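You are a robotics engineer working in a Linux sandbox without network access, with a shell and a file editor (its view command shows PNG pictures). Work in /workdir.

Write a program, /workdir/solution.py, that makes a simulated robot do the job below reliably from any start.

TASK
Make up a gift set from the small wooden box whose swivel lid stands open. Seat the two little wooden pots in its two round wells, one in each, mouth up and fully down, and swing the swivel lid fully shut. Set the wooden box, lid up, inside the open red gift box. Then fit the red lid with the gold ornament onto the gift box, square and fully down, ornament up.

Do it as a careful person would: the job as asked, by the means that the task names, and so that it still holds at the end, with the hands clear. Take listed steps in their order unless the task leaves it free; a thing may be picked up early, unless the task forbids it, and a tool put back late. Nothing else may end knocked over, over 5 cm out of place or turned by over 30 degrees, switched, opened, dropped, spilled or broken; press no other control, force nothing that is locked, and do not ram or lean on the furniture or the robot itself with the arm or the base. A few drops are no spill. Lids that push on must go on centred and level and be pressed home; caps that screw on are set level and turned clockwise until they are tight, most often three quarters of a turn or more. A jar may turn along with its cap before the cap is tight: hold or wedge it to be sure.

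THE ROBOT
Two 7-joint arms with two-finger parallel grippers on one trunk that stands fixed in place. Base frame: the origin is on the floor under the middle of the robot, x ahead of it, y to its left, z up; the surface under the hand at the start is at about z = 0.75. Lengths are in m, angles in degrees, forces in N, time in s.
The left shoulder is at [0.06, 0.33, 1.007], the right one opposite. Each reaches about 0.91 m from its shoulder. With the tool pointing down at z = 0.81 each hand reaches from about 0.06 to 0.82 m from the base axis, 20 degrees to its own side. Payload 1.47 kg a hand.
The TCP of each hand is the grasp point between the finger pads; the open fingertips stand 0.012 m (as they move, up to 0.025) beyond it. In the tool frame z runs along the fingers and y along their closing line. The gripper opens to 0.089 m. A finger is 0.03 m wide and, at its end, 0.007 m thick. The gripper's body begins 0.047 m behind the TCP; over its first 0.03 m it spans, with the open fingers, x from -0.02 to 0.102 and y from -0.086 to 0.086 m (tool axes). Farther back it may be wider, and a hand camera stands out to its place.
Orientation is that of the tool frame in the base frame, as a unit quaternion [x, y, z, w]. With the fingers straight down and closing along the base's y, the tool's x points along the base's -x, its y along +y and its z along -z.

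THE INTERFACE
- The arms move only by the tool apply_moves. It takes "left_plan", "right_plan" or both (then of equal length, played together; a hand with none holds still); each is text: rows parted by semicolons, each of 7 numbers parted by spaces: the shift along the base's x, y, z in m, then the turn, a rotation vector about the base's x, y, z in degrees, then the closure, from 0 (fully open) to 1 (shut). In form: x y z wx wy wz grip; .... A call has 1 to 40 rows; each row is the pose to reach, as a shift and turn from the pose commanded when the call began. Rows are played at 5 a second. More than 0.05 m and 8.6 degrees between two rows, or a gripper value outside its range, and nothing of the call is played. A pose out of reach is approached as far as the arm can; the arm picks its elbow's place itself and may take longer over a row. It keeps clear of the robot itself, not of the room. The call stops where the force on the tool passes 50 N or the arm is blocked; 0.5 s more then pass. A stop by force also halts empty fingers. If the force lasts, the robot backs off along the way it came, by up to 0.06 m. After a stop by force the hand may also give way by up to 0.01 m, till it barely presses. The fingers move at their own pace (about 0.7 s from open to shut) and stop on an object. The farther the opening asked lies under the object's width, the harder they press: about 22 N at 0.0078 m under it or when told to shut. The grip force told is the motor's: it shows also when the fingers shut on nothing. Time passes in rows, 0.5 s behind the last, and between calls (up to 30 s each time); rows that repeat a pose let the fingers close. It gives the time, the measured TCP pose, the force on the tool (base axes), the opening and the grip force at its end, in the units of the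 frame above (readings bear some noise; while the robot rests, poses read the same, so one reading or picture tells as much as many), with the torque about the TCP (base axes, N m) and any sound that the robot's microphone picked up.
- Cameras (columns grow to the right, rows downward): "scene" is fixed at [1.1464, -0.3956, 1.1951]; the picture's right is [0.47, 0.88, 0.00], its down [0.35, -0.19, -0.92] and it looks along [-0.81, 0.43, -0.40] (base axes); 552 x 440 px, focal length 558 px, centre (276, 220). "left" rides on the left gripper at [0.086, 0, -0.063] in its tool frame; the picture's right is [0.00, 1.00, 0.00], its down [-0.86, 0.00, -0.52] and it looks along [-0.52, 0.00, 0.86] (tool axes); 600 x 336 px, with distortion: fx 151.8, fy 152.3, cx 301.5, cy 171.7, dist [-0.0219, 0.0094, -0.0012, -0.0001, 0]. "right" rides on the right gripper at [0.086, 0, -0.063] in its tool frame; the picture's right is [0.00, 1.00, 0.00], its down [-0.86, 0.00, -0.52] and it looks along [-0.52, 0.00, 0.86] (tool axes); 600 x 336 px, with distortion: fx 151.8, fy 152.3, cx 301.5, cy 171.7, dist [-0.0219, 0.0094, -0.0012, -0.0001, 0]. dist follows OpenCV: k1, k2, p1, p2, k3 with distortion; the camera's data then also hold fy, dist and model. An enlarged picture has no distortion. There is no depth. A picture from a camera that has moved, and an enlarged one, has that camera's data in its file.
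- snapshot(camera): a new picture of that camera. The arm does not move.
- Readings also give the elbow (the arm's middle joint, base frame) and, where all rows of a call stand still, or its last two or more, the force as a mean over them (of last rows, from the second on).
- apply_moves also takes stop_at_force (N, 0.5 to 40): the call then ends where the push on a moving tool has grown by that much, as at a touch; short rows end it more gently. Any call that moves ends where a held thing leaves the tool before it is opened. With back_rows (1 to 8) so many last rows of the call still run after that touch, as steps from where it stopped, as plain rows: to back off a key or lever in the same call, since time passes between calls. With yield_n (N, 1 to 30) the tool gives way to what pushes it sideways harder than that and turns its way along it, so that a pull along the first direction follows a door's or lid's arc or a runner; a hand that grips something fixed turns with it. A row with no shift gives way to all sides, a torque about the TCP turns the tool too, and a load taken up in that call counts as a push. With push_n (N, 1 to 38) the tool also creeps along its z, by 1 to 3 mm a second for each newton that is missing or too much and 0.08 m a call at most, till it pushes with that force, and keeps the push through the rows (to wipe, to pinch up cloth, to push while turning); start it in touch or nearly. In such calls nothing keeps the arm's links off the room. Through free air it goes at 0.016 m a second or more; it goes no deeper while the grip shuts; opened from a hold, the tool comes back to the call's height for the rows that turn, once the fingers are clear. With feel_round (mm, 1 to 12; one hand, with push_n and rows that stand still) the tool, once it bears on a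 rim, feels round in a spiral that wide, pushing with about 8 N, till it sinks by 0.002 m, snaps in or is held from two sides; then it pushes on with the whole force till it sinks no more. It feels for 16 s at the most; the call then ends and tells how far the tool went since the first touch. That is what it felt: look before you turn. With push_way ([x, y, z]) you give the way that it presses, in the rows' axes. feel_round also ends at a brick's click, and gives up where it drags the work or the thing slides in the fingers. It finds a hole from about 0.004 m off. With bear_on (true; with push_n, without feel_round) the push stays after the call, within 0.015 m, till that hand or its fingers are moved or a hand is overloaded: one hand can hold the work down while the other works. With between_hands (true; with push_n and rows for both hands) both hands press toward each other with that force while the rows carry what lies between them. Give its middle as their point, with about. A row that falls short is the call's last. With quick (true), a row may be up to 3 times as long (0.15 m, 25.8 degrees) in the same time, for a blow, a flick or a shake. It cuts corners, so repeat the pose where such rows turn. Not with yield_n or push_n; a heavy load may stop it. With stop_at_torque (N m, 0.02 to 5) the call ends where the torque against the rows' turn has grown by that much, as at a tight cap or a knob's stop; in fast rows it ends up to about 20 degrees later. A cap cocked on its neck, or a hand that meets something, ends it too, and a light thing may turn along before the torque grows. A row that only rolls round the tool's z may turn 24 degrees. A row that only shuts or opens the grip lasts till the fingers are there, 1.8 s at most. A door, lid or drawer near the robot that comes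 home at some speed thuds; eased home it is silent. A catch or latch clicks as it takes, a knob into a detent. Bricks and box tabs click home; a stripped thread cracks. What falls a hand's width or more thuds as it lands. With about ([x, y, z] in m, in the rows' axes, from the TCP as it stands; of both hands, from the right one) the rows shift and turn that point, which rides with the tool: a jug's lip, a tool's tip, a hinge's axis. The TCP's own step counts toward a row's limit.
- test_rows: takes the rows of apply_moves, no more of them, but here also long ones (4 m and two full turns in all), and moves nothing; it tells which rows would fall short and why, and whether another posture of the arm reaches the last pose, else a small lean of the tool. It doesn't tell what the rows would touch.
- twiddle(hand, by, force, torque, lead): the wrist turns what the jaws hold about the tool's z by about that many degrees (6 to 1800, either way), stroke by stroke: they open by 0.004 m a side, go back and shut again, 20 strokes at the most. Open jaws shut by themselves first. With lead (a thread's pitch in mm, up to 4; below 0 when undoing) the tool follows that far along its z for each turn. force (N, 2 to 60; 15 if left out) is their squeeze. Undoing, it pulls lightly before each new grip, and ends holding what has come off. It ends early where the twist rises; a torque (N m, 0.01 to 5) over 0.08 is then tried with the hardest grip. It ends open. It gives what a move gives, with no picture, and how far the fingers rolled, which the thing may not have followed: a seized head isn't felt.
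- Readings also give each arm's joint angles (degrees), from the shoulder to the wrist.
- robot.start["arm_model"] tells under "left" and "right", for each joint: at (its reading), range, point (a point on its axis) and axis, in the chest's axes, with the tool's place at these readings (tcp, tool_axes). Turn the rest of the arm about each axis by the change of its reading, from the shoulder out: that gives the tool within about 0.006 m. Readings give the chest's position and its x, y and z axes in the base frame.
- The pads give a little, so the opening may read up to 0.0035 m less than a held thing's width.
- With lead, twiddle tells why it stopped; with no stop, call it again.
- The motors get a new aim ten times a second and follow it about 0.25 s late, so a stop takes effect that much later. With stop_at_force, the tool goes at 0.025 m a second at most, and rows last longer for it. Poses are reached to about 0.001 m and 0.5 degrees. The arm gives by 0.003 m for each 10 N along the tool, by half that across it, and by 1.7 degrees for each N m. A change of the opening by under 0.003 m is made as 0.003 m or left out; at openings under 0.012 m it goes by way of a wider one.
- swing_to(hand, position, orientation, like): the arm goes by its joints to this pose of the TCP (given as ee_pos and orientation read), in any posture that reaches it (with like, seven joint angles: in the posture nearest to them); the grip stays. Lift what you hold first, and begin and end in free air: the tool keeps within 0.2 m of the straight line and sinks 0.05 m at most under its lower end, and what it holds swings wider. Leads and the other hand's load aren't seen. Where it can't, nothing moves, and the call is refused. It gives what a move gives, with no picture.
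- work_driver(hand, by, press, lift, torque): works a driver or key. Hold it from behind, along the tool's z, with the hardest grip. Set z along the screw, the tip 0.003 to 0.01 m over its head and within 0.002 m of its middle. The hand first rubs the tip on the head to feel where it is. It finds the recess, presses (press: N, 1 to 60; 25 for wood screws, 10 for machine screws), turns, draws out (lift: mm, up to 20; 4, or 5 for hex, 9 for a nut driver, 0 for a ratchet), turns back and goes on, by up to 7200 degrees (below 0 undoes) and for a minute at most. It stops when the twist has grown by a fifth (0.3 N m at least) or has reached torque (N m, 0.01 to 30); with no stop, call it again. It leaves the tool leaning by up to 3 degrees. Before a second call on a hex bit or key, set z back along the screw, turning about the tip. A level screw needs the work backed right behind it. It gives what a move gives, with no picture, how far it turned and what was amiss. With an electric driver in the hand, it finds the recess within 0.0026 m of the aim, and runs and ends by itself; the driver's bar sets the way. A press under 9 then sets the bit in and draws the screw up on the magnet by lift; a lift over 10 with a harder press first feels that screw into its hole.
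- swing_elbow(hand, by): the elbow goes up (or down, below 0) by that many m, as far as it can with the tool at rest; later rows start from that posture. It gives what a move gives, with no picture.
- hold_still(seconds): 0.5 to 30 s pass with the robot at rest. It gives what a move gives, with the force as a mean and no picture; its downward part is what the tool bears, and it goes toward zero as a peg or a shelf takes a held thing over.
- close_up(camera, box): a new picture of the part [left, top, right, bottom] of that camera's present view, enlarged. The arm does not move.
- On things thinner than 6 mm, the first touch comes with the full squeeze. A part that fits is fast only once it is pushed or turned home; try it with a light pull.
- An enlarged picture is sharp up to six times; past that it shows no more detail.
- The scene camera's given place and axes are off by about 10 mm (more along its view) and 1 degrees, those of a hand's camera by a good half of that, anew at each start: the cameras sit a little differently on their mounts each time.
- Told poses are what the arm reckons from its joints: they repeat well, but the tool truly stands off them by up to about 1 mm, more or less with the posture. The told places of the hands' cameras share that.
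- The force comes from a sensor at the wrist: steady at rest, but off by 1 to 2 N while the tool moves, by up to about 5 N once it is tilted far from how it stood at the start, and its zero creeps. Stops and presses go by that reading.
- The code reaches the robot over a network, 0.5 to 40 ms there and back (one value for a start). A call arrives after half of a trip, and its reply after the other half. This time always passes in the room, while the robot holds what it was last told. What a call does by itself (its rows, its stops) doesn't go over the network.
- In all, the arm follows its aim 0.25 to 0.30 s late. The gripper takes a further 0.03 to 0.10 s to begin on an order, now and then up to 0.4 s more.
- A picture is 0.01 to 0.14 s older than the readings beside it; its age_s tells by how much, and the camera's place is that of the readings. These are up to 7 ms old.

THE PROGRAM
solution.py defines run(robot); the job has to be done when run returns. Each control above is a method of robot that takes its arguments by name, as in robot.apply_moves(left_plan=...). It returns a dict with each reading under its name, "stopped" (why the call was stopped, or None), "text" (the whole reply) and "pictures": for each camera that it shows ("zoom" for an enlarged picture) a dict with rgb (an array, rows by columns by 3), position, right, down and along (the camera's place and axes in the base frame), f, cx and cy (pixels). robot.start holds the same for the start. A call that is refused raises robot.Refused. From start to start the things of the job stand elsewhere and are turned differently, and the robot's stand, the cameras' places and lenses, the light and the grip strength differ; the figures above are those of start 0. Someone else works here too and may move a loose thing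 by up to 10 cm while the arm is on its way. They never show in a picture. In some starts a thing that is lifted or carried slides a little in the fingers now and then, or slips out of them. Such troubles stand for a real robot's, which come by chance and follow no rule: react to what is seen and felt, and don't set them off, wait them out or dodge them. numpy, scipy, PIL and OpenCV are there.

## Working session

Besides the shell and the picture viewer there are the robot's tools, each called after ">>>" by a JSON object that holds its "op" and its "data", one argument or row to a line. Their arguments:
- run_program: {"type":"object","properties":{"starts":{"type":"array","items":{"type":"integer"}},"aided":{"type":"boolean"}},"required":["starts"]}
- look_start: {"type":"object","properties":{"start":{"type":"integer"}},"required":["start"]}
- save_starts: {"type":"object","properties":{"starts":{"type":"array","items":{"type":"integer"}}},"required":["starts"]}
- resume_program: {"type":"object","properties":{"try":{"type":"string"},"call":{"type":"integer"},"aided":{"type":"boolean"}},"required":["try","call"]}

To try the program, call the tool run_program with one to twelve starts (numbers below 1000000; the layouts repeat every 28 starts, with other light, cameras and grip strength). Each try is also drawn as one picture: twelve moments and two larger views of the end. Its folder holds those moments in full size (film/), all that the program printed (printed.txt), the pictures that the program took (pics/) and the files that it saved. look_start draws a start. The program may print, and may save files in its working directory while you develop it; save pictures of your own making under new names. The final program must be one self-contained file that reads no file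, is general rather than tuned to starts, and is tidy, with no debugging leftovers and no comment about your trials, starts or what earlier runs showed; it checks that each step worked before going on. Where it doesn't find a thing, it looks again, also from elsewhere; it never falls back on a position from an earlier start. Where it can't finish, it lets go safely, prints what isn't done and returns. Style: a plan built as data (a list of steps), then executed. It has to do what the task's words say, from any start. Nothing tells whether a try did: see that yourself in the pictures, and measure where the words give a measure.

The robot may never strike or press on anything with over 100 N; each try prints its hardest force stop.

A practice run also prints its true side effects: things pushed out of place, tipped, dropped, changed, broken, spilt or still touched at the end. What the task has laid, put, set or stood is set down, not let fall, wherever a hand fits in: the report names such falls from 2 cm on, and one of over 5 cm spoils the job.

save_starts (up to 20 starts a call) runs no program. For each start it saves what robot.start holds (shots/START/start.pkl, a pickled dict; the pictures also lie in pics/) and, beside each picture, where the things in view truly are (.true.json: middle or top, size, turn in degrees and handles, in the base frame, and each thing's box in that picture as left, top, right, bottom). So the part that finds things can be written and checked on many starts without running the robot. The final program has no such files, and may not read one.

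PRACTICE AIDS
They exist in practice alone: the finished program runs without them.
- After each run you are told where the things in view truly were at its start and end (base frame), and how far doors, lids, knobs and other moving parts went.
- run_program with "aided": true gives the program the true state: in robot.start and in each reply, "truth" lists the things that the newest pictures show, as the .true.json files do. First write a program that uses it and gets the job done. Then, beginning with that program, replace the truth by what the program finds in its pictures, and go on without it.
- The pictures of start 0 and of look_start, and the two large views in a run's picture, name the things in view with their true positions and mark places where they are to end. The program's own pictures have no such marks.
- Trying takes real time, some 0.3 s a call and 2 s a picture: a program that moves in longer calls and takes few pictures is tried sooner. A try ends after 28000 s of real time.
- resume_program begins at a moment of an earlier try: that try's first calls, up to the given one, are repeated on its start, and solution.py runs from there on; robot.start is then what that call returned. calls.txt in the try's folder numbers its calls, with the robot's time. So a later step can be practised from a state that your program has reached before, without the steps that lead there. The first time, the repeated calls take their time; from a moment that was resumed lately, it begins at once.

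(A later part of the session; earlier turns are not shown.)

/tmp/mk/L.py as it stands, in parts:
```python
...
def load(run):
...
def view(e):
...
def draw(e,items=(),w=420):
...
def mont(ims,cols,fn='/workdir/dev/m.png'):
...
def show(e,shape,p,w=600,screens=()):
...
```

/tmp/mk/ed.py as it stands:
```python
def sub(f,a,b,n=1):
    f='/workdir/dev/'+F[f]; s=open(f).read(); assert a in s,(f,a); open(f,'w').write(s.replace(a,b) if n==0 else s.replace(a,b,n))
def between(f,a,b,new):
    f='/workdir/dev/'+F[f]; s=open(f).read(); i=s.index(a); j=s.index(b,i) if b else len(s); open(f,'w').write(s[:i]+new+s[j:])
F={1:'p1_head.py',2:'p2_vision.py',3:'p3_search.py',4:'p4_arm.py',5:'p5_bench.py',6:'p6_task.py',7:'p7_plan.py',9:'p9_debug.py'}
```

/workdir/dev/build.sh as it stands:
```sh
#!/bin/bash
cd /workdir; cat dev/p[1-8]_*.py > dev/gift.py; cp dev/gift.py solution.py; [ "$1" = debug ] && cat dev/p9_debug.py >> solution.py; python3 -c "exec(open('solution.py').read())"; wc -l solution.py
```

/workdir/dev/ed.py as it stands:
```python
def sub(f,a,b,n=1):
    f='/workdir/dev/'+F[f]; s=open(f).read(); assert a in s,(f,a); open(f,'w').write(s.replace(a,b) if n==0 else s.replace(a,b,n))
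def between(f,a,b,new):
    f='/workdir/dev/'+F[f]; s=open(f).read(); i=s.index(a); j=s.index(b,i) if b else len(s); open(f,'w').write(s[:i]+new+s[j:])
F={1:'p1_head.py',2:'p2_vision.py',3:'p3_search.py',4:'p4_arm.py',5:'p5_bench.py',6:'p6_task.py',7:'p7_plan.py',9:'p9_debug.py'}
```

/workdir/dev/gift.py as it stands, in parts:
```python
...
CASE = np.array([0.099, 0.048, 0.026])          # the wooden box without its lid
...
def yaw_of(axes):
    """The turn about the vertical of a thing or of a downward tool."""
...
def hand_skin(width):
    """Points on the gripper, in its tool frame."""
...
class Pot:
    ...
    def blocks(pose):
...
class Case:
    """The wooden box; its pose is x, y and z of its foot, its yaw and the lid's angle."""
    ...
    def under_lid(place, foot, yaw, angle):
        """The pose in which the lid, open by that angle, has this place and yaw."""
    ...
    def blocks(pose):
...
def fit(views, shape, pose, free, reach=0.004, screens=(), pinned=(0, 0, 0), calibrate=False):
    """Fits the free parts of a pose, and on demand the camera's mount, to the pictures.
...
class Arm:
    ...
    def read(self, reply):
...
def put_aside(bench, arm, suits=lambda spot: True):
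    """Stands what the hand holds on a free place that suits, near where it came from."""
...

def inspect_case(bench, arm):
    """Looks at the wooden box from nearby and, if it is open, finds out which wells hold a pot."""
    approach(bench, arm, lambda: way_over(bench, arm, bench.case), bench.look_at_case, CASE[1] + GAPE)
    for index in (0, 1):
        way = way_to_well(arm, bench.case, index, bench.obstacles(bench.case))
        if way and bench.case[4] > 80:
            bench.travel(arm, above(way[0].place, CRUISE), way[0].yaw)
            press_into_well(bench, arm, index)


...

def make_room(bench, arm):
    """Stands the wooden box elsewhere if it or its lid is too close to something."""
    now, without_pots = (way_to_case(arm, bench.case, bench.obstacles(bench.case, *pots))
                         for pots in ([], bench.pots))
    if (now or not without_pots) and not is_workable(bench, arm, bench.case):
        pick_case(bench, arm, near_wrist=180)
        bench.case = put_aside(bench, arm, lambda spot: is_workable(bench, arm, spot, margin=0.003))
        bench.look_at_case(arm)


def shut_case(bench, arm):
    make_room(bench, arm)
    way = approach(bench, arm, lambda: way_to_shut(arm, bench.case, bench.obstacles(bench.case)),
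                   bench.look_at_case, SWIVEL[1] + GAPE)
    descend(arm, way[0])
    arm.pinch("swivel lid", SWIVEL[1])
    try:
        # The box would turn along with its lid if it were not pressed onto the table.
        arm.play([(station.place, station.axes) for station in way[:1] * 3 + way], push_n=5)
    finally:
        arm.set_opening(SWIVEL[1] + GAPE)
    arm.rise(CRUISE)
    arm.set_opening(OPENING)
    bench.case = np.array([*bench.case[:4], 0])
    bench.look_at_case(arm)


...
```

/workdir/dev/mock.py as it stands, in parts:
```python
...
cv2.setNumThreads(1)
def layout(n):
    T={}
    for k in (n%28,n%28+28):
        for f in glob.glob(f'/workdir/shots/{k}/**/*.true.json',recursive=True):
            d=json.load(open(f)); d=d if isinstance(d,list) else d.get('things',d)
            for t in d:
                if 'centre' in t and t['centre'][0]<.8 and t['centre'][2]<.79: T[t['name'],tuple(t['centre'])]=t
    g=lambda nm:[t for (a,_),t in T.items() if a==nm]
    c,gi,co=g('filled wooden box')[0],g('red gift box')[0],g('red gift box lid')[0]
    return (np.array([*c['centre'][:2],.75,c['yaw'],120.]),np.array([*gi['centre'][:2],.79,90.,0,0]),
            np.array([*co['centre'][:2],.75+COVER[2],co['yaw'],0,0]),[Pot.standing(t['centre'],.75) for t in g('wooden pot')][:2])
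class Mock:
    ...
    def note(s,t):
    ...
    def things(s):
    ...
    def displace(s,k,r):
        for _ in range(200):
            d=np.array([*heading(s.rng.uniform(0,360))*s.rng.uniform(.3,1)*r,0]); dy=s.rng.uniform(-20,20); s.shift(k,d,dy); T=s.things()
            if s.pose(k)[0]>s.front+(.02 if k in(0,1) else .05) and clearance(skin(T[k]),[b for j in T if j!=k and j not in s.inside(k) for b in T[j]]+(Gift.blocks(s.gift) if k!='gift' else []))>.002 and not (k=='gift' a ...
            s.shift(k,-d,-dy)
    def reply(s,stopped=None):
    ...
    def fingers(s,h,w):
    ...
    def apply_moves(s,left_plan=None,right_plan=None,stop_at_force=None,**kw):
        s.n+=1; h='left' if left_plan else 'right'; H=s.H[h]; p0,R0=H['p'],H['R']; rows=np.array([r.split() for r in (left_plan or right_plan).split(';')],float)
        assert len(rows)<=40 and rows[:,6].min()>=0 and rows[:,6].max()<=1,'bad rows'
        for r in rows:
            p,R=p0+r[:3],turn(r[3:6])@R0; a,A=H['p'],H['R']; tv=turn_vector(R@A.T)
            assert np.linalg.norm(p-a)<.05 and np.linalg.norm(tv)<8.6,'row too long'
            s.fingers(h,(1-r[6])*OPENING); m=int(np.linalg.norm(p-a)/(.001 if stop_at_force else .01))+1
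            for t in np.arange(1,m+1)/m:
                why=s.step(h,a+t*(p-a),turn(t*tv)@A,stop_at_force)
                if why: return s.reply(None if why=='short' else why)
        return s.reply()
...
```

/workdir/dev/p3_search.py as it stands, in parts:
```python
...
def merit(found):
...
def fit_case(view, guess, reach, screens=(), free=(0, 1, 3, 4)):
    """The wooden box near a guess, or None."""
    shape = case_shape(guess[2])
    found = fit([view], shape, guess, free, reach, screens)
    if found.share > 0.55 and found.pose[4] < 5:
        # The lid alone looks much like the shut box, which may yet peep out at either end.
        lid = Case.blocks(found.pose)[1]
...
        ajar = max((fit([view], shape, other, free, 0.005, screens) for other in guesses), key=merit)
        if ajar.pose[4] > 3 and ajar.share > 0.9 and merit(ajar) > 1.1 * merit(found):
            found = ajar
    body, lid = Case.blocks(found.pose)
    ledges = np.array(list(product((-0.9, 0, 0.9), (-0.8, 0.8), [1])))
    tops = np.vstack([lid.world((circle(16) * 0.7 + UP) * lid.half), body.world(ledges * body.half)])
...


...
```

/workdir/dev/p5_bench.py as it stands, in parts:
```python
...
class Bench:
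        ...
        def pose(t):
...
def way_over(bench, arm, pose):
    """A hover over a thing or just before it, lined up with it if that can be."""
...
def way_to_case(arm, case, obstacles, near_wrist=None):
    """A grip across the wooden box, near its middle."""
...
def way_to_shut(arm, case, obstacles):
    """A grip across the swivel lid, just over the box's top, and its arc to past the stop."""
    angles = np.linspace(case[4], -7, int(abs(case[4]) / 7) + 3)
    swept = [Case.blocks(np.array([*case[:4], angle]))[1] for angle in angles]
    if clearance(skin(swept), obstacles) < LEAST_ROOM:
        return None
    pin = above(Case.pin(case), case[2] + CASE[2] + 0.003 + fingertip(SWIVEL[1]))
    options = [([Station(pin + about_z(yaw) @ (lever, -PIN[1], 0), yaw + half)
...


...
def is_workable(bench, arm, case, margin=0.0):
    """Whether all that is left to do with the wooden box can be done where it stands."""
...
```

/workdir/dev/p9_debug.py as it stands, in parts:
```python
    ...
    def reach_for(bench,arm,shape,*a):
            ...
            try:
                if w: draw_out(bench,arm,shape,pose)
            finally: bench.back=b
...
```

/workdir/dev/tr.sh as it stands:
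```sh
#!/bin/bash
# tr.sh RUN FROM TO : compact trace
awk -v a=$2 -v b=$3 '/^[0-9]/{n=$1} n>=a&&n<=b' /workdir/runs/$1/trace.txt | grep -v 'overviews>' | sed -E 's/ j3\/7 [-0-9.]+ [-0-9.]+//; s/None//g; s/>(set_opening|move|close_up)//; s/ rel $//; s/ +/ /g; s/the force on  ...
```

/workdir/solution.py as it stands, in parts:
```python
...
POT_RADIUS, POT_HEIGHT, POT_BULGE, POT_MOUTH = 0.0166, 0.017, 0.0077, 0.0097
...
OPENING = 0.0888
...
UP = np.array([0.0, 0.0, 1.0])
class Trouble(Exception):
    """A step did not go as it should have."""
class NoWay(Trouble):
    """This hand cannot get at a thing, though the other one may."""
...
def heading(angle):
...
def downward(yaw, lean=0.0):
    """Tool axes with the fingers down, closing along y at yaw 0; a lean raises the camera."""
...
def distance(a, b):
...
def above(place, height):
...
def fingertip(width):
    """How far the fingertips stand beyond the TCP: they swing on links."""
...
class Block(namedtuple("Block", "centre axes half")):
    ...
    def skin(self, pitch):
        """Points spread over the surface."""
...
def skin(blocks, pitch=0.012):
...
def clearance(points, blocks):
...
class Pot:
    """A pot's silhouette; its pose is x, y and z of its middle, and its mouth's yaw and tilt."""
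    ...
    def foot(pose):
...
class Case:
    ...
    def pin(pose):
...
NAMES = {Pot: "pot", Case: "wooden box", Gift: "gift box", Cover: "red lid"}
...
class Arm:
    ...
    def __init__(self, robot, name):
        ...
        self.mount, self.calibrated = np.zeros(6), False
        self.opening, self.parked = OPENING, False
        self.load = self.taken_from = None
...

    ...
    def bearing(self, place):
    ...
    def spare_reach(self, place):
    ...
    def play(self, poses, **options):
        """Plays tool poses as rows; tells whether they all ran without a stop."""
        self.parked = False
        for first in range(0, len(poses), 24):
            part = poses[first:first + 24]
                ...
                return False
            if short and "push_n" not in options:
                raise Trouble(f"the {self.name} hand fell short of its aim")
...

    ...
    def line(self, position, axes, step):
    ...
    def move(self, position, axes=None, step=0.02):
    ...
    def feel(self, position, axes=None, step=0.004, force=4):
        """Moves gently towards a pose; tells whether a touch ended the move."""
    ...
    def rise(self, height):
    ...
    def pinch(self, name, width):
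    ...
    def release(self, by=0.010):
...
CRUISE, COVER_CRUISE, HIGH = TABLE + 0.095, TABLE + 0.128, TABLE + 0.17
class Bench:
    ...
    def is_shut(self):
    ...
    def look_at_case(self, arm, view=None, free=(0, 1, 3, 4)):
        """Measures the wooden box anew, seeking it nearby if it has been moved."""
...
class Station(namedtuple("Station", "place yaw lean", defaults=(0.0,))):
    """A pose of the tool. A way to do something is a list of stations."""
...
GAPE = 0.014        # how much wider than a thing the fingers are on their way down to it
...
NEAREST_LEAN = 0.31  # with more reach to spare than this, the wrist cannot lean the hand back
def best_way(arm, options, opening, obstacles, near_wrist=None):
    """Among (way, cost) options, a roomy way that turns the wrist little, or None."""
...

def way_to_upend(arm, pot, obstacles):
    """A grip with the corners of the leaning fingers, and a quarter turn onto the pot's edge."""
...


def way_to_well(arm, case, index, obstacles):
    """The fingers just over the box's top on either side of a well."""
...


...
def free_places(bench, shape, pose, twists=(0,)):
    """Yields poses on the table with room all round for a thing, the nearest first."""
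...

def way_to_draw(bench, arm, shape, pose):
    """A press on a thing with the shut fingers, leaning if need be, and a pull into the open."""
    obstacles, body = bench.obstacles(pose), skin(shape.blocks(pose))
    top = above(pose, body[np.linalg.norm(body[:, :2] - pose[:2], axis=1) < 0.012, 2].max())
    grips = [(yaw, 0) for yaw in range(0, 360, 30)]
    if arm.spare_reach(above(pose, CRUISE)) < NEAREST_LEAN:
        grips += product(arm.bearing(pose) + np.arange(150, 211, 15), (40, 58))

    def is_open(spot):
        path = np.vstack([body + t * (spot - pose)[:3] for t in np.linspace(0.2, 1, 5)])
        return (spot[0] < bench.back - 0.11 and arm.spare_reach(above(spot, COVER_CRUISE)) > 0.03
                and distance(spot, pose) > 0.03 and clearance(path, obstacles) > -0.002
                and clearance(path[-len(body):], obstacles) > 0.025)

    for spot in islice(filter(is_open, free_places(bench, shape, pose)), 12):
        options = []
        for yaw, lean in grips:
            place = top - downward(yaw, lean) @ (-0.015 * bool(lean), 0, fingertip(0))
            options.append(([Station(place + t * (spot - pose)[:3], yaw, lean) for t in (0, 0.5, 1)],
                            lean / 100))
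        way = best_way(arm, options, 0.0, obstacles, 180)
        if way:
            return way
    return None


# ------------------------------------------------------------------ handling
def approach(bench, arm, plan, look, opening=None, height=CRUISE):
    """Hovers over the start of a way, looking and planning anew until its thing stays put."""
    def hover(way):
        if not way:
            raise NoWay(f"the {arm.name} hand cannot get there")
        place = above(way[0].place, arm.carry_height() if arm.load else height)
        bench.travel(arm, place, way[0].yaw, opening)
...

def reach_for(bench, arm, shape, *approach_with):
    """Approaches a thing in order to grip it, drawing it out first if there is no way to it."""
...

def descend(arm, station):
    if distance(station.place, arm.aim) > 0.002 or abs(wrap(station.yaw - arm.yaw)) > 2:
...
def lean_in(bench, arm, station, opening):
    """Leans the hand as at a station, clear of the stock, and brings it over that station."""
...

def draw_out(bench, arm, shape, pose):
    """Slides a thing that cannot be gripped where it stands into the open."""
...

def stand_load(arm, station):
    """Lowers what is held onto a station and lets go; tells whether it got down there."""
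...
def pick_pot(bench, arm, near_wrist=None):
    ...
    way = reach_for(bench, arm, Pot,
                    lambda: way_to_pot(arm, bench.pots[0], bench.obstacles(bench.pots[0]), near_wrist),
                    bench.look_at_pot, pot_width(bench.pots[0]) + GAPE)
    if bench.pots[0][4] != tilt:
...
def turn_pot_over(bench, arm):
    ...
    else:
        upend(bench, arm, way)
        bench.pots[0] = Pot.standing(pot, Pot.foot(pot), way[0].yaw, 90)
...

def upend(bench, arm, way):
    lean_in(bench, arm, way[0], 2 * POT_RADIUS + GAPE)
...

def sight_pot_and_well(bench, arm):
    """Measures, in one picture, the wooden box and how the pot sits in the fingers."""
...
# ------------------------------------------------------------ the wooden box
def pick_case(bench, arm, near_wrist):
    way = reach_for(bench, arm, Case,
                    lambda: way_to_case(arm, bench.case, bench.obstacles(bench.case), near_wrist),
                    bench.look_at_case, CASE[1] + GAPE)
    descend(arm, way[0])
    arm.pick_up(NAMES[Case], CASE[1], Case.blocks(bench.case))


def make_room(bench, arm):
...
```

```bash
cd /workdir && python3 - <<'E'
import sys; sys.path.insert(0,'dev')
from ed import *
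sub(5,'case[2] + CASE[2] + 0.0018 + fingertip','case[2] + CASE[2] + 0.003 + fingertip')
sub(5,'np.linspace(case[4], -5, int(abs(case[4]) / 7) + 3)','np.linspace(case[4], -7, int(abs(case[4]) / 7) + 3)')
between(3,"        guesses = [Case.under_lid(lid.centre","        ajar = max(","""        guesses = []
        for half in (0, 180):
            poses = [Case.under_lid(lid.centre, guess[2], yaw_of(lid.axes) + half, angle)
                     for angle in range(5, 136, 3)]
            guesses += [*poses[:5:2], max(poses[6:], key=partial(glance, view, shape))]
""")
E
dev/build.sh; cd dev; cat > t12.py <<'E'
from L import *
for r,ns in (('028_start39',(71,75)),('030_start53',(103,106)),('031_start58',(149,161))):
  E=load(r)
  for n in ns:
    e=E[n]; v=view(e); g=e['case'] if r!='031_start58' else np.array([.5892,-.2066,.75,56.1,0])
    f0=fit([v],Case,g,(0,1,3,4),.007); l=Case.blocks(f0.pose)[1]
    f1=fit([v],Case,Case.under_lid(l.centre,.75,yaw_of(l.axes),5),(0,1,3,4),.005)
    f=fit_case(v,g,.007); print(r,n,f0.pose[3:],round(merit(f0)),f1.pose[3:],round(merit(f1)),'->',f and f.pose)
e=load('028_start39')[71]; mont([draw(e,[],450),show(e,Case,fit_case(view(e),e['case'],.007).pose,450)],2)
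E
python3 t12.py; sed -n '/^def fit_case/,/^def search_case/p' p3_search.py
```

```text
1800 solution.py
028_start39 71 [84.0484  1.0039] 121 [80.1241  4.9581] 122 -> [ 0.6567 -0.1257  0.75   84.0484  1.0039]
028_start39 75 [84.1271  0.8611] 84 [80.2881  4.6843] 121 -> [ 0.6593 -0.1257  0.75   80.2881  4.6843]
030_start53 103 [127.2289  -0.6394] 75 [125.8379   0.7535] 78 -> [ 0.6055 -0.1669  0.75   49.4254 77.1433]
030_start53 106 [127.3297  -0.8266] 79 [125.4328   1.0909] 78 -> [ 0.6061 -0.1669  0.75   49.033  77.6151]
031_start58 149 [55.4219 -0.4924] 10 [50.7239  4.5548] 15 -> None
031_start58 161 [56.0926 -0.8158] 94 [54.206   1.1037] 96 -> [ 0.599  -0.2095  0.75   44.1883 11.1876]
def fit_case(view, guess, reach, screens=(), free=(0, 1, 3, 4)):
    """The wooden box near a guess, or None."""
    shape = case_shape(guess[2])
    found = fit([view], shape, guess, free, reach, screens)
    if found.share > 0.55 and found.pose[4] < 5:
        # The lid alone looks much like the shut box, which may yet peep out at either end.
        lid = Case.blocks(found.pose)[1]
        guesses = []
        for half in (0, 180):
            poses = [Case.under_lid(lid.centre, guess[2], yaw_of(lid.axes) + half, angle)
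                     for angle in range(5, 136, 3)]
            guesses += [*poses[:5:2], max(poses[6:], key=partial(glance, view, shape))]
        ajar = max((fit([view], shape, other, free, 0.005, screens) for other in guesses), key=merit)
        if ajar.pose[4] > 3 and ajar.share > 0.9 and merit(ajar) > 1.1 * merit(found):
            found = ajar
    body, lid = Case.blocks(found.pose)
    ledges = np.array(list(product((-0.9, 0, 0.9), (-0.8, 0.8), [1])))
    tops = np.vstack([lid.world((circle(16) * 0.7 + UP) * lid.half), body.world(ledges * body.half)])
    good = found.share > 0.66 and found.count >= 60 and -5 < found.pose[4] < 140
    return found if good and (found.count > 130 or looks_wooden(view, tops, screens)) else None


def search_case(view, area, screens=(), foot=TABLE):
```

View /workdir/dev/m.png

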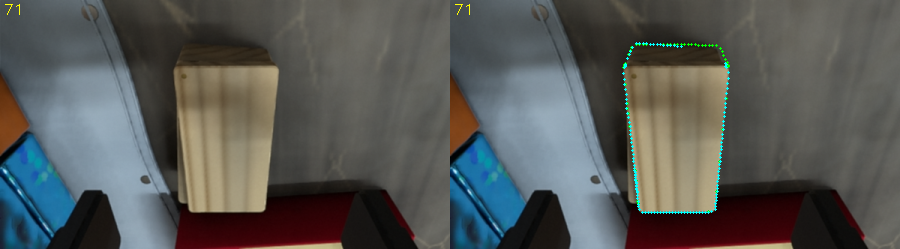

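```bash
cd /workdir && python3 - <<'E'
import sys; sys.path.insert(0,'dev')
from ed import *
sub(3,'merit(ajar) > 1.1 * merit(found)','merit(ajar) > 0.97 * merit(found)')
sub(4,'self.opening, self.parked = OPENING, False','self.opening, self.parked, self.pressing = OPENING, False, False')
sub(4,'''        self.parked = False
        for first in range''','''        pressed, self.pressing, self.parked = self.pressing, "push_n" in options, False
        for first in range''')
sub(4,'if short and "push_n" not in options:','if short and not (pressed or self.pressing):')
between(5,'def way_to_upend','def way_to_well','''def corner_grip(place, yaw, lean):
    """The station at which the lower corners of the leaning fingers hold a pot at that place."""
    corner = np.array([-0.009, 0, fingertip(2 * POT_RADIUS) - 0.0035])
    return Station(place - downward(yaw, lean) @ corner, yaw, lean)


def way_to_upend(arm, pot, obstacles):
    """A grip with the leaning fingers, and a quarter turn onto the pot's edge."""
    options = [([corner_grip(above(pot, Pot.foot(pot) + height), yaw, lean)
                 for height, lean in ((POT_HEIGHT / 2, 58), (0.03, 58), (0.03, 28), (0.03, -2),
                                      (0.03, -32), (POT_RADIUS, -32))], 0)
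               for yaw in arm.bearing(pot) + np.arange(135, 226, 15)]
    mid_reach = 0.14 < arm.spare_reach(above(pot, CRUISE)) < NEAREST_LEAN
    return best_way(arm, options, 2 * POT_RADIUS + GAPE, obstacles, 180) if mid_reach else None


''')
between(5,'def way_to_draw',None,'''def way_to_draw(bench, arm, shape, pose):
    """A grip on a pot or a press on something larger, leaning if need be, and a pull into the open."""
    obstacles, body = bench.obstacles(pose), skin(shape.blocks(pose))
    # A shut swivel lid stays shut if it is pulled near its pin.
    point = pose[:2] - 0.036 * heading(pose[3]) * (shape is Case and pose[4] < 30)
    top = above(point, body[np.linalg.norm(body[:, :2] - point, axis=1) < 0.012, 2].max())
    postures = [(yaw, 0) for yaw in range(0, 360, 30) if shape is not Pot]
    if arm.spare_reach(above(pose, CRUISE)) < NEAREST_LEAN:
        postures += product(arm.bearing(pose) + np.arange(150, 211, 10), (40, 58))

    def station(shift, yaw, lean):
        if shape is Pot:
            return corner_grip(pose[:3] + shift, yaw, lean)
        tip = downward(yaw, lean) @ (-0.015 * bool(lean), 0, fingertip(0))
        return Station(top + shift - tip, yaw, lean)

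    def is_open(spot):
        path = np.vstack([body + t * (spot - pose)[:3] for t in np.linspace(0.2, 1, 5)])
        return (spot[0] < bench.back - 0.12 and arm.spare_reach(above(spot, COVER_CRUISE)) > 0.03
                and distance(spot, pose) > 0.04 and clearance(path, obstacles) > -0.002
                and clearance(path[-len(body):], obstacles) > 0.025)

    for spot in islice(filter(is_open, free_places(bench, shape, pose)), 12):
        shift, lift = (spot - pose)[:3], UP * 0.005
        options = [([station(by, yaw, lean) for by in (0, lift, shift / 2 + lift, shift + lift, shift)],
                    lean / 100) for yaw, lean in postures]
        way = best_way(arm, options, 2 * POT_RADIUS + GAPE if shape is Pot else 0.0, obstacles, 180)
        if way:
            return way
    return None


''')
between(6,'def reach_for','def descend','')
between(6,'def draw_out','def stand_load','''def shift_pot(bench, arm, way):
    """Takes a pot along a way with the leaning fingers."""
    lean_in(bench, arm, way[0], 2 * POT_RADIUS + GAPE)
    descend(arm, way[0])
    arm.pinch(NAMES[Pot], 2 * POT_RADIUS)
    try:
        for station in way[1:-1]:
            arm.move(station.place, station.axes, step=0.01)
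        arm.feel(way[-1].place - UP * 0.003, step=0.002, force=3)
    finally:
        arm.release()
    arm.rise(CRUISE)


def drag(bench, arm, way):
    """Slides a thing along a way under the shut fingertips."""
    lean_in(bench, arm, way[0], 0.0)
    if not arm.feel(way[0].place - UP * 0.014, step=0.003, force=3):
        raise Trouble("there is nothing under the fingers")
    poses = [(arm.aim, arm.aim_axes)] * 3 + arm.line(arm.aim + way[-1].place - way[0].place, None, 0.005)
    arm.play(poses, push_n=12, push_way=[0, 0, -1])
    arm.rise(CRUISE)


def reach_for(bench, arm, shape, *approach_with):
    """Approaches a thing in order to grip it, drawing it out first if there is no way to it."""
    for _ in range(3):
        try:
            return approach(bench, arm, *approach_with)
        except NoWay:
            pose = bench.pots[0] if shape is Pot else bench.case if shape is Case else bench.cover
        way = way_to_draw(bench, arm, shape, pose)
        if not way:
            break
        (shift_pot if shape is Pot else drag)(bench, arm, way)
        pose[:3] += way[-1].place - way[0].place
    raise NoWay(f"the {arm.name} hand cannot get at the {NAMES[shape]}")


''')
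between(6,'def upend','def sight_pot_and_well','')
sub(6,'        upend(bench, arm, way)','        shift_pot(bench, arm, way)')
sub(6,'''def pick_case(bench, arm, near_wrist):
''','''def pick_case(bench, arm, near_wrist):
    def look(arm):
        was_shut = bench.is_shut()
        bench.look_at_case(arm)
        if was_shut and not bench.is_shut():
            raise Trouble("the swivel lid stands ajar")

''')
sub(6,'''near_wrist),
                    bench.look_at_case, CASE[1] + GAPE)''','''near_wrist),
                    look, CASE[1] + GAPE)''')
sub(6,'pose[:3] += way[-1].place - way[0].place','pose[:2] += (way[-1].place - way[0].place)[:2]')
sub(9,"if w: draw_out(bench,arm,shape,pose)","if w: (shift_pot if shape is Pot else drag)(bench,arm,w); pose[:2]+=(w[-1].place-w[0].place)[:2]")
E
dev/build.sh debug; sed -i 's/^DRAW=0/DRAW=1/' solution.py; cd dev; python3 t13.py; python3 mock.py none 5 | tail -1
```

```text
1887 solution.py
2514.... | 2516 | 2522.... | 2523.... | 2524.... | 2525.... | 2527.... | 2528.... | 2529.... | 2530.... | 2531.... | 2532.... | 2816.... | 2829..... | 2833.... | 2834.... | 2835....... | 2836.... | 2837. -1.6/[0.0](0.99) .. | 2838.... | 2839.... | 2840.... | 2841 -3.6/[0.0](0.76) ... | 2842.... | 3051... | 3052... | 3053.. -.. | 3054..... | 3055... | 3056... | 3057... | 3058... | 3059... | 3060... | 3061 | 3062... | 3158. -. -........... | 3161. -.. | 3162. -..
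5 ok
```

>>> {"op": "run_program", "data": {
  "starts": [61,58,63,64],
  "aided": true
}}

```text
start 61: the program ran to its end; ended at 297 s after 185 calls; force stops 0; side effects: none; picture: runs/036_start61/film.png
truly, at the start (base frame, m): wooden pot middle [0.53, -0.279, 0.758], turned 114.0 degrees; pin end well top [0.677, -0.206, 0.752], turned -74.0 degrees; wooden pot middle [0.619, -0.366, 0.758], turned -7.0 degrees; free end well top [0.689, -0.25, 0.752], turned -74.0 degrees; swivel lid middle [0.669, -0.145, 0.78], turned to 120.0 degrees (shut 0.0, open 135.0); filled wooden box middle [0.683, -0.228, 0.763], turned -74.0 degrees; red gift box top [0.62, 0.03, 0.753], turned 90.0 degrees; red gift box lid middle [0.666, 0.224, 0.777], turned -178.0 degrees; wrapped parcel middle [0.816, -0.288, 0.868], turned 93.0 degrees; wrapped parcel middle [0.815, -0.288, 0.834], turned 93.0 degrees; wrapped parcel middle [0.813, -0.288, 0.801], turned 92.0 degrees; wrapped parcel middle [0.809, -0.184, 0.834], turned 92.0 degrees; wrapped parcel middle [0.811, -0.288, 0.767], turned 93.0 degrees; wrapped parcel middle [0.809, -0.183, 0.801], turned 91.0 degrees; wrapped parcel middle [0.87, -0.284, 0.834], turned 92.0 degrees; wrapped parcel middle [0.807, -0.184, 0.767], turned 92.0 degrees
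truly, at the end (base frame, m): pin end well top [0.623, 0.053, 0.756], turned -91.0 degrees; free end well top [0.622, 0.007, 0.756], turned -91.0 degrees; swivel lid middle [0.623, 0.03, 0.784], turned to 0.1 degrees (shut 0.0, open 135.0); filled wooden box middle [0.622, 0.03, 0.767], turned -91.0 degrees; red gift box top [0.622, 0.03, 0.753], turned 90.0 degrees; red gift box lid middle [0.622, 0.029, 0.783], turned 90.0 degrees; cut sheet of wrapping foil middle [0.53, -0.75, 0.75], its own corners [[0.624, -0.825, 0.751], [0.616, -0.665, 0.751], [0.436, -0.675, 0.75], [0.444, -0.835, 0.75]], 100% lying open
truly, parts that move: swivel lid turns from 0 (shut) to 135 (open) degrees: 120 at the start, -0 to 120 on the way, 0.1 at the end; swivel lid turns from 0 (shut) to 135 (open) degrees: 120 at the start, 120 to 120 on the way, 120 at the end; swivel lid turns from 0 (shut) to 135 (open) degrees: 0 at the start, 0 to 0 on the way, 0 at the end
forced draw pot (58, array([-0.1,  0. ,  0. ]))
forced draw wooden box (58, array([-0.1,  0. ,  0. ]))
forced draw red lid (0, array([-0.04,  0.02,  0.  ]))
The gift set is made up.
cpu 27

start 58: the program ran to its end; ended at 264 s after 163 calls; force stops 0; side effects: none; picture: runs/036_start58/film.png
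truly, at the start (base frame, m): wooden pot middle [0.499, -0.38, 0.758], turned -105.0 degrees; pin end well top [0.618, -0.225, 0.752], turned 55.0 degrees; wooden pot middle [0.655, -0.33, 0.758], turned 6.0 degrees; free end well top [0.644, -0.188, 0.752], turned 55.0 degrees; swivel lid middle [0.574, -0.269, 0.78], turned to 120.0 degrees (shut 0.0, open 135.0); filled wooden box middle [0.631, -0.207, 0.763], turned 55.0 degrees; red gift box top [0.62, 0.03, 0.753], turned 90.0 degrees; red gift box lid middle [0.538, 0.288, 0.777], turned -174.0 degrees; red gift box middle [0.62, 0.03, 0.77], turned 90.0 degrees; wrapped parcel middle [0.81, 0.035, 0.801], turned 91.0 degrees; wrapped parcel middle [0.813, 0.142, 0.801], turned 89.0 degrees; wrapped parcel middle [0.806, -0.081, 0.834], turned 92.0 degrees; wrapped parcel middle [0.811, 0.14, 0.767], turned 89.0 degrees; wrapped parcel middle [0.81, 0.033, 0.767], turned 90.0 degrees; wrapped parcel middle [0.806, -0.08, 0.801], turned 92.0 degrees; wrapped parcel middle [0.804, -0.079, 0.767], turned 93.0 degrees
truly, at the end (base frame, m): pin end well top [0.598, 0.031, 0.756], turned 0.0 degrees; free end well top [0.644, 0.031, 0.756], turned 0.0 degrees; swivel lid middle [0.621, 0.031, 0.784], turned to 0.0 degrees (shut 0.0, open 135.0); filled wooden box middle [0.621, 0.031, 0.767], turned 0.0 degrees; red gift box top [0.62, 0.03, 0.753], turned 90.0 degrees; red gift box lid middle [0.619, 0.03, 0.783], turned 90.0 degrees; cut sheet of wrapping foil middle [0.53, -0.75, 0.75], its own corners [[0.624, -0.825, 0.751], [0.616, -0.665, 0.751], [0.436, -0.675, 0.75], [0.445, -0.834, 0.75]], 100% lying open
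truly, parts that move: swivel lid turns from 0 (shut) to 135 (open) degrees: 120 at the start, -0 to 120 on the way, 0 at the end; swivel lid turns from 0 (shut) to 135 (open) degrees: 120 at the start, 120 to 120 on the way, 120 at the end; swivel lid turns from 0 (shut) to 135 (open) degrees: 0 at the start, 0 to 0 on the way, 0 at the end; swivel lid turns from 0 (shut) to 135 (open) degrees: 52.7 at the start, 52.7 to 52.7 on the way, 52.7 at the end
forced draw pot None
forced draw wooden box (0, array([-0.08,  0.  ,  0.  ]))
set the wooden box in the gift box: the swivel lid stands ajar
The gift set is made up.
cpu 40

start 63: the program ran to its end; ended at 206 s after 133 calls; force stops 0; side effects: none; picture: runs/036_start63/film.png
truly, at the start (base frame, m): wooden pot middle [0.554, -0.436, 0.758], turned -146.0 degrees; pin end well top [0.446, -0.323, 0.752], turned -1.0 degrees; wooden pot middle [0.495, -0.159, 0.758], turned -78.0 degrees; free end well top [0.492, -0.324, 0.752], turned -1.0 degrees; swivel lid middle [0.385, -0.313, 0.78], turned to 120.0 degrees (shut 0.0, open 135.0); filled wooden box middle [0.469, -0.324, 0.763], turned -1.0 degrees; red gift box top [0.62, 0.03, 0.753], turned 90.0 degrees; red gift box lid middle [0.52, 0.291, 0.777], turned 180.0 degrees; red gift box middle [0.62, 0.03, 0.77], turned 90.0 degrees; cut sheet of wrapping foil middle [0.53, -0.75, 0.75], its own corners [[0.624, -0.825, 0.751], [0.616, -0.665, 0.751], [0.436, -0.675, 0.75], [0.445, -0.834, 0.75]], 100% lying open
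truly, at the end (base frame, m): pin end well top [0.599, 0.031, 0.756], turned 0.0 degrees; free end well top [0.645, 0.03, 0.756], turned 0.0 degrees; swivel lid middle [0.622, 0.031, 0.784], turned to 0.1 degrees (shut 0.0, open 135.0); filled wooden box middle [0.622, 0.03, 0.767], turned 0.0 degrees; red gift box top [0.621, 0.03, 0.753], turned 90.0 degrees; red gift box lid middle [0.622, 0.029, 0.783], turned 90.0 degrees; cut sheet of wrapping foil middle [0.53, -0.75, 0.75], its own corners [[0.624, -0.825, 0.751], [0.616, -0.665, 0.751], [0.436, -0.675, 0.75], [0.445, -0.834, 0.75]], 100% lying open
truly, parts that move: swivel lid turns from 0 (shut) to 135 (open) degrees: 120 at the start, 0 to 120.2 on the way, 0.1 at the end; swivel lid turns from 0 (shut) to 135 (open) degrees: 120 at the start, 120 to 120 on the way, 120 at the end; swivel lid turns from 0 (shut) to 135 (open) degrees: 0 at the start, 0 to 0 on the way, 0 at the end
The gift set is made up.
cpu 22

start 64: the program ran to its end; ended at 274 s after 163 calls; force stops 0; side effects: none; picture: runs/036_start64/film.png
truly, at the start (base frame, m): wooden pot middle [0.486, -0.28, 0.758], turned -52.0 degrees; pin end well top [0.6, -0.356, 0.752], turned 48.0 degrees; wooden pot middle [0.577, -0.087, 0.758], turned 0.0 degrees; free end well top [0.63, -0.322, 0.752], turned 48.0 degrees; swivel lid middle [0.552, -0.395, 0.78], turned to 120.0 degrees (shut 0.0, open 135.0); filled wooden box middle [0.615, -0.339, 0.763], turned 48.0 degrees; red gift box top [0.62, 0.03, 0.753], turned 90.0 degrees; red gift box lid middle [0.607, 0.4, 0.777], turned 5.0 degrees; red gift box middle [0.62, 0.03, 0.77], turned 90.0 degrees; wrapped parcel middle [0.81, 0.035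, 0.801], turned 91.0 degrees; wrapped parcel middle [0.806, -0.081, 0.834], turned 92.0 degrees; wrapped parcel middle [0.813, 0.142, 0.801], turned 89.0 degrees; wrapped parcel middle [0.816, -0.287, 0.868], turned 93.0 degrees; wrapped parcel middle [0.81, 0.033, 0.767], turned 90.0 degrees; wrapped parcel middle [0.806, -0.08, 0.801], turned 92.0 degrees; wrapped parcel middle [0.811, 0.14, 0.767], turned 89.0 degrees
truly, at the end (base frame, m): pin end well top [0.599, 0.031, 0.756], turned 0.0 degrees; free end well top [0.645, 0.031, 0.756], turned 0.0 degrees; swivel lid middle [0.622, 0.031, 0.784], turned to 0.0 degrees (shut 0.0, open 135.0); filled wooden box middle [0.622, 0.031, 0.767], turned 0.0 degrees; red gift box top [0.621, 0.03, 0.753], turned 90.0 degrees; red gift box lid middle [0.621, 0.03, 0.783], turned -90.0 degrees; cut sheet of wrapping foil middle [0.53, -0.75, 0.75], its own corners [[0.624, -0.825, 0.751], [0.616, -0.665, 0.751], [0.436, -0.675, 0.75], [0.445, -0.834, 0.75]], 100% lying open
truly, parts that move: swivel lid turns from 0 (shut) to 135 (open) degrees: 120 at the start, -0 to 120.3 on the way, 0 at the end; swivel lid turns from 0 (shut) to 135 (open) degrees: 120 at the start, 120 to 120 on the way, 120 at the end; swivel lid turns from 0 (shut) to 135 (open) degrees: 0 at the start, 0 to 0 on the way, 0 at the end; swivel lid turns from 0 (shut) to 135 (open) degrees: 49.7 at the start, 49.7 to 49.7 on the way, 49.7 at the end
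forced draw wooden box (0, array([-0.08,  0.  ,  0.  ]))
set the wooden box in the gift box: the swivel lid stands ajar
The gift set is made up.
cpu 37
```

```bash
cd /workdir; for s in 61 58 64; do echo == $s; dev/tr.sh 036_start$s 1 999 | grep -v lean_in | sed -E 's/(seat_pot|pack_case|pick_case|pick_pot|make_room|reach_for|approach|fit_cover)>//g' | awk '/(drag|shift_pot)>feel/{c=12} c-->0' | grep -v 'travel\|rise\|fit \|release\|close_up\|0.761' | cut -c1-150; done; cd dev; python3 t14.py 036
```

```text
== 61
72 116.3 shift_pot>feel [0.5056, -0.3646, 0.777] yaw 176.3 w 0.0329 stopped in row 5 (right hand): FORCE
 T wooden pot (0.52, -0.366, 0.758) -8.0 0 
79 128.5 descend [0.52, -0.3634, 0.8449] yaw 90.2 w 0.0477
80 132.5 descend>feel [0.5201, -0.3637, 0.7775] yaw 89.8 w 0.0477
81 133.7 pick_up>pinch [0.5203, -0.3638, 0.7785] yaw 89.8 w 0.0329
111 182.7 drag>feel [0.6416, -0.1979, 0.8078] yaw -170.4 w 0.0 stopped in row 14 (right hand): FORCE
112 187.9 drag [0.5446, -0.1982, 0.8075] yaw -170.8 w 0.0
 T swivel lid (0.571, -0.229, 0.78) 0.4
 T filled wooden box (0.571, -0.23, 0.763) -67.0 0 
158 259.3 drag>feel [0.6646, 0.2235, 0.8116] yaw 120.1 w 0.0 stopped in row 14 (left hand): FORCE
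159 262.2 drag [0.6288, 0.2422, 0.8111] yaw 119.7 w 0.0
 T red gift box lid (0.637, 0.317, 0.777) 177.0 0 
164 snapshot look_at_cover>look_at_red>snapshot
== 58
77 120.3 drag>feel [0.6123, -0.2349, 0.8075] yaw -90.2 w 0.0 stopped in row 15 (right hand): FORCE
78 124.7 drag [0.5324, -0.2354, 0.7857] yaw -90.2 w 0.0
 T swivel lid (0.599, -0.207, 0.78) 52.7
 T filled wooden box (0.632, -0.236, 0.763) -1.0 0 
82 snapshot look>look_at_case>snapshot
91 144.9 survey_wooden_things>swing [0.6192, 0.0298, 0.9203] yaw 7.9 w 0.089
== 64
77 127.2 drag>feel [0.5946, -0.365, 0.8071] yaw 89.9 w 0.0 stopped in row 15 (right hand): FORCE
78 131.6 drag [0.5142, -0.3657, 0.7741] yaw 90.0 w 0.0
 T swivel lid (0.589, -0.337, 0.78) 49.7
 T filled wooden box (0.62, -0.364, 0.763) 1.0 0 
82 snapshot look>look_at_case>snapshot
91 154.6 survey_wooden_things>swing [0.6201, 0.0288, 0.9197] yaw 7.8 w 0.0888
3658 turn -7.0 lid 0.0 22 19 17 17 | 3658 turn -6.0 lid 0.0 19 21 20 20 | 3661 turn -7.0 lid 0.0 22 22 22 22 | 3663 turn -6.0 lid -0.0 21 23 21 0 | 3664 turn -7.0 lid 0.0 19 21 22 22 | 3664 turn -7.0 lid 0.0 21 22 24 24 | 
```

```bash
cd /workdir && python3 - <<'E'
import sys; sys.path.insert(0,'dev')
from ed import *
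sub(5,'''    # A shut swivel lid stays shut if it is pulled near its pin.
    point = pose[:2] - 0.036 * heading(pose[3]) * (shape is Case and pose[4] < 30)
    top = above(point, body[np.linalg.norm(body[:, :2] - point, axis=1) < 0.012, 2].max())
''','''    top = above(pose, body[np.linalg.norm(body[:, :2] - pose[:2], axis=1) < 0.009, 2].max())
''')
between(6,'def drag','def stand_load','''def drag(bench, arm, way):
    """Slides a thing along a way under the shut fingertips, for as long as they stay on it."""
    lean_in(bench, arm, way[0], 0.0)
    if not arm.feel(way[0].place - UP * 0.016, step=0.003, force=3):
        raise Trouble("there is nothing under the fingers")
    for _ in range(5):
        stroke = arm.line(arm.aim + (way[-1].place - way[0].place) / 5, None, 0.005)
        arm.play([(arm.aim, arm.aim_axes)] * 2 + stroke, push_n=14, push_way=[0, 0, -1])
        if arm.position[2] < way[0].place[2] - 0.016:
            break
    arm.rise(CRUISE)


def draw_out(bench, arm, shape):
    """Brings a thing that cannot be gripped where it stands into the open."""
    pose = bench.pots[0] if shape is Pot else bench.case if shape is Case else bench.cover
    way = way_to_draw(bench, arm, shape, pose)
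    if not way:
        raise NoWay(f"the {arm.name} hand cannot get at the {NAMES[shape]}")
    (shift_pot if shape is Pot else drag)(bench, arm, way)
    pose[:2] += (way[-1].place - way[0].place)[:2]


def reach_for(bench, arm, shape, *approach_with):
    """Approaches a thing in order to grip it, drawing it out first if there is no way to it."""
    for _ in range(2):
        try:
            return approach(bench, arm, *approach_with)
        except NoWay:
            draw_out(bench, arm, shape)
    return approach(bench, arm, *approach_with)


''')
between(6,'def make_room','def shut_case','''def make_room(bench, arm):
    """Brings the wooden box elsewhere if it or its lid is too close to something."""
    for _ in range(3):
        if is_workable(bench, arm, bench.case):
            return
        if way_to_case(arm, bench.case, bench.obstacles(bench.case)):
            pick_case(bench, arm, near_wrist=180)
            bench.case = put_aside(bench, arm, partial(is_workable, bench, arm, margin=0.003))
            bench.look_at_case(arm)
        elif way_to_case(arm, bench.case, bench.obstacles(bench.case, *bench.pots)):
            return  # Only pots are in the way, and they are about to be taken.
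        else:
            draw_out(bench, arm, Case)
            study_case(bench, arm)


''')
sub(6,'''def inspect_case(bench, arm):
    """Looks at the wooden box from nearby and, if it is open, finds out which wells hold a pot."""
    approach(bench, arm, lambda: way_over(bench, arm, bench.case), bench.look_at_case, CASE[1] + GAPE)
''','''def study_case(bench, arm):
    approach(bench, arm, lambda: way_over(bench, arm, bench.case), bench.look_at_case, CASE[1] + GAPE)


def inspect_case(bench, arm):
    """Looks at the wooden box from nearby and, if it is open, finds out which wells hold a pot."""
    study_case(bench, arm)
''')
# mock: dragging, moves with larger turns, moves toward the stock / gift
s=open('dev/mock.py').read()
s=s.replace("dy=s.rng.uniform(-20,20)","dy=s.rng.uniform(-40,40)")
s=s.replace("d=np.array([*heading(s.rng.uniform(0,360))*s.rng.uniform(.3,1)*r,0])","d=np.array([*heading(s.rng.uniform(-40,100) if HARD else s.rng.uniform(0,360))*s.rng.uniform(.6 if HARD and _<100 else .3,1)*r,0])")
s=s.replace("def layout(n):","import os; HARD=os.environ.get('HARD')\ndef layout(n):",1)
s=s.replace("""        for r in rows:
            p,R=p0+r[:3]""","""        if 'push_way' in kw:
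            pts=p0+hand_skin(0.0)@R0.T; T=s.things(); k=min(('case','cover'),key=lambda j:clearance(pts,T[j]))
            if clearance(pts,T[k])<.002: s.shift(k,rows[-1,:3]*(.8,.8,0))
            else: s.note('DRAG MISSED')
            H['p']=p0+rows[-1,:3]+UP*.0005; return s.reply()
        for r in rows:
            p,R=p0+r[:3]""")
open('dev/mock.py','w').write(s)
E
dev/build.sh debug; cd dev; sed -n '/^def one/,$p' mock.py; HARD=1 timeout 570 python3 mock.py move:case 0 22
```

```text
1903 solution.py
def one(a,verbose=False):
    n,kind=a
    try: m=Mock(n,events(n,kind),verbose)
    except IndexError: return f'{n} (no layout)'
    if len(m.pots)<2: return f'{n} (no layout)'
    o=io.StringIO()
    try:
        with contextlib.redirect_stdout(sys.stdout if verbose else o): G.run(m)
    except Exception: o.write('CRASH '+' '.join(traceback.format_exc().split('\n')[-7:]))
    msg=[l.split(': ')[-1] if not l.startswith(('CRASH','Not')) else l[:40 if l[0]=='N' else 900] for l in o.getvalue().split('\n') if l and not l.startswith('The gift')]
    bad=[x for x in m.notes if x.split()[1].isupper() or 'reach' in x]
    if verbose: cv2.imwrite('/workdir/dev/m.png',m.last[...,::-1]); print(np.round(m.case,3),np.round(m.gift,3),np.round(m.cover,3),np.round(m.pots,3),m.front)
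    return f"{n} ok" if m.ok() and not bad and (kind!='none' or not msg) else f"\n{n} {'ok' if m.ok() else 'FAIL'} {m.notes[:4]} {list(dict.fromkeys(msg))}\n"
if __name__=='__main__':
    kind=sys.argv[1]; N=range(int(sys.argv[2]),int(sys.argv[3])) if len(sys.argv)>3 else None
    if N is None: print(one((int(sys.argv[2]),kind),True))
    else:
        from multiprocessing import Pool
        R=Pool().map(one,[(n,kind) for n in N],1); print(kind,sum(r.endswith(' ok') for r in R),'clean of',len(R),''.join(r for r in R if not r.endswith(' ok')).replace('\n\n','\n'))
move:case 12 clean of 22 
0 FAIL ['30 moved case'] ['the right hand cannot get at the pot', 'the pot is not where it was', 'the gift box, the wooden box or a pot is nowhere to be seen', 'Not done: seat a pot in the other well; ']
2 ok ['30 moved case', '52 HIT case'] []
4 ok ['25 moved case', '33 HIT case'] []
5 ok ['28 moved case', '28 HIT case'] ['the fingers met something on their way down']
8 ok ['30 moved case', '70 HIT case'] []
9 ok ['25 moved case', '33 HIT case'] []
11 ok ['30 moved case', '75 HIT case', '79 DRAG MISSED'] ['the right hand cannot get there']
12 ok ['30 moved case', '70 HIT case'] []
18 FAIL ['34 moved case'] ['the pot is not where it was', 'Not done: seat a pot in the other well; ']
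19 ok ['28 moved case', '28 HIT case'] ['the fingers met something on their way down']
```

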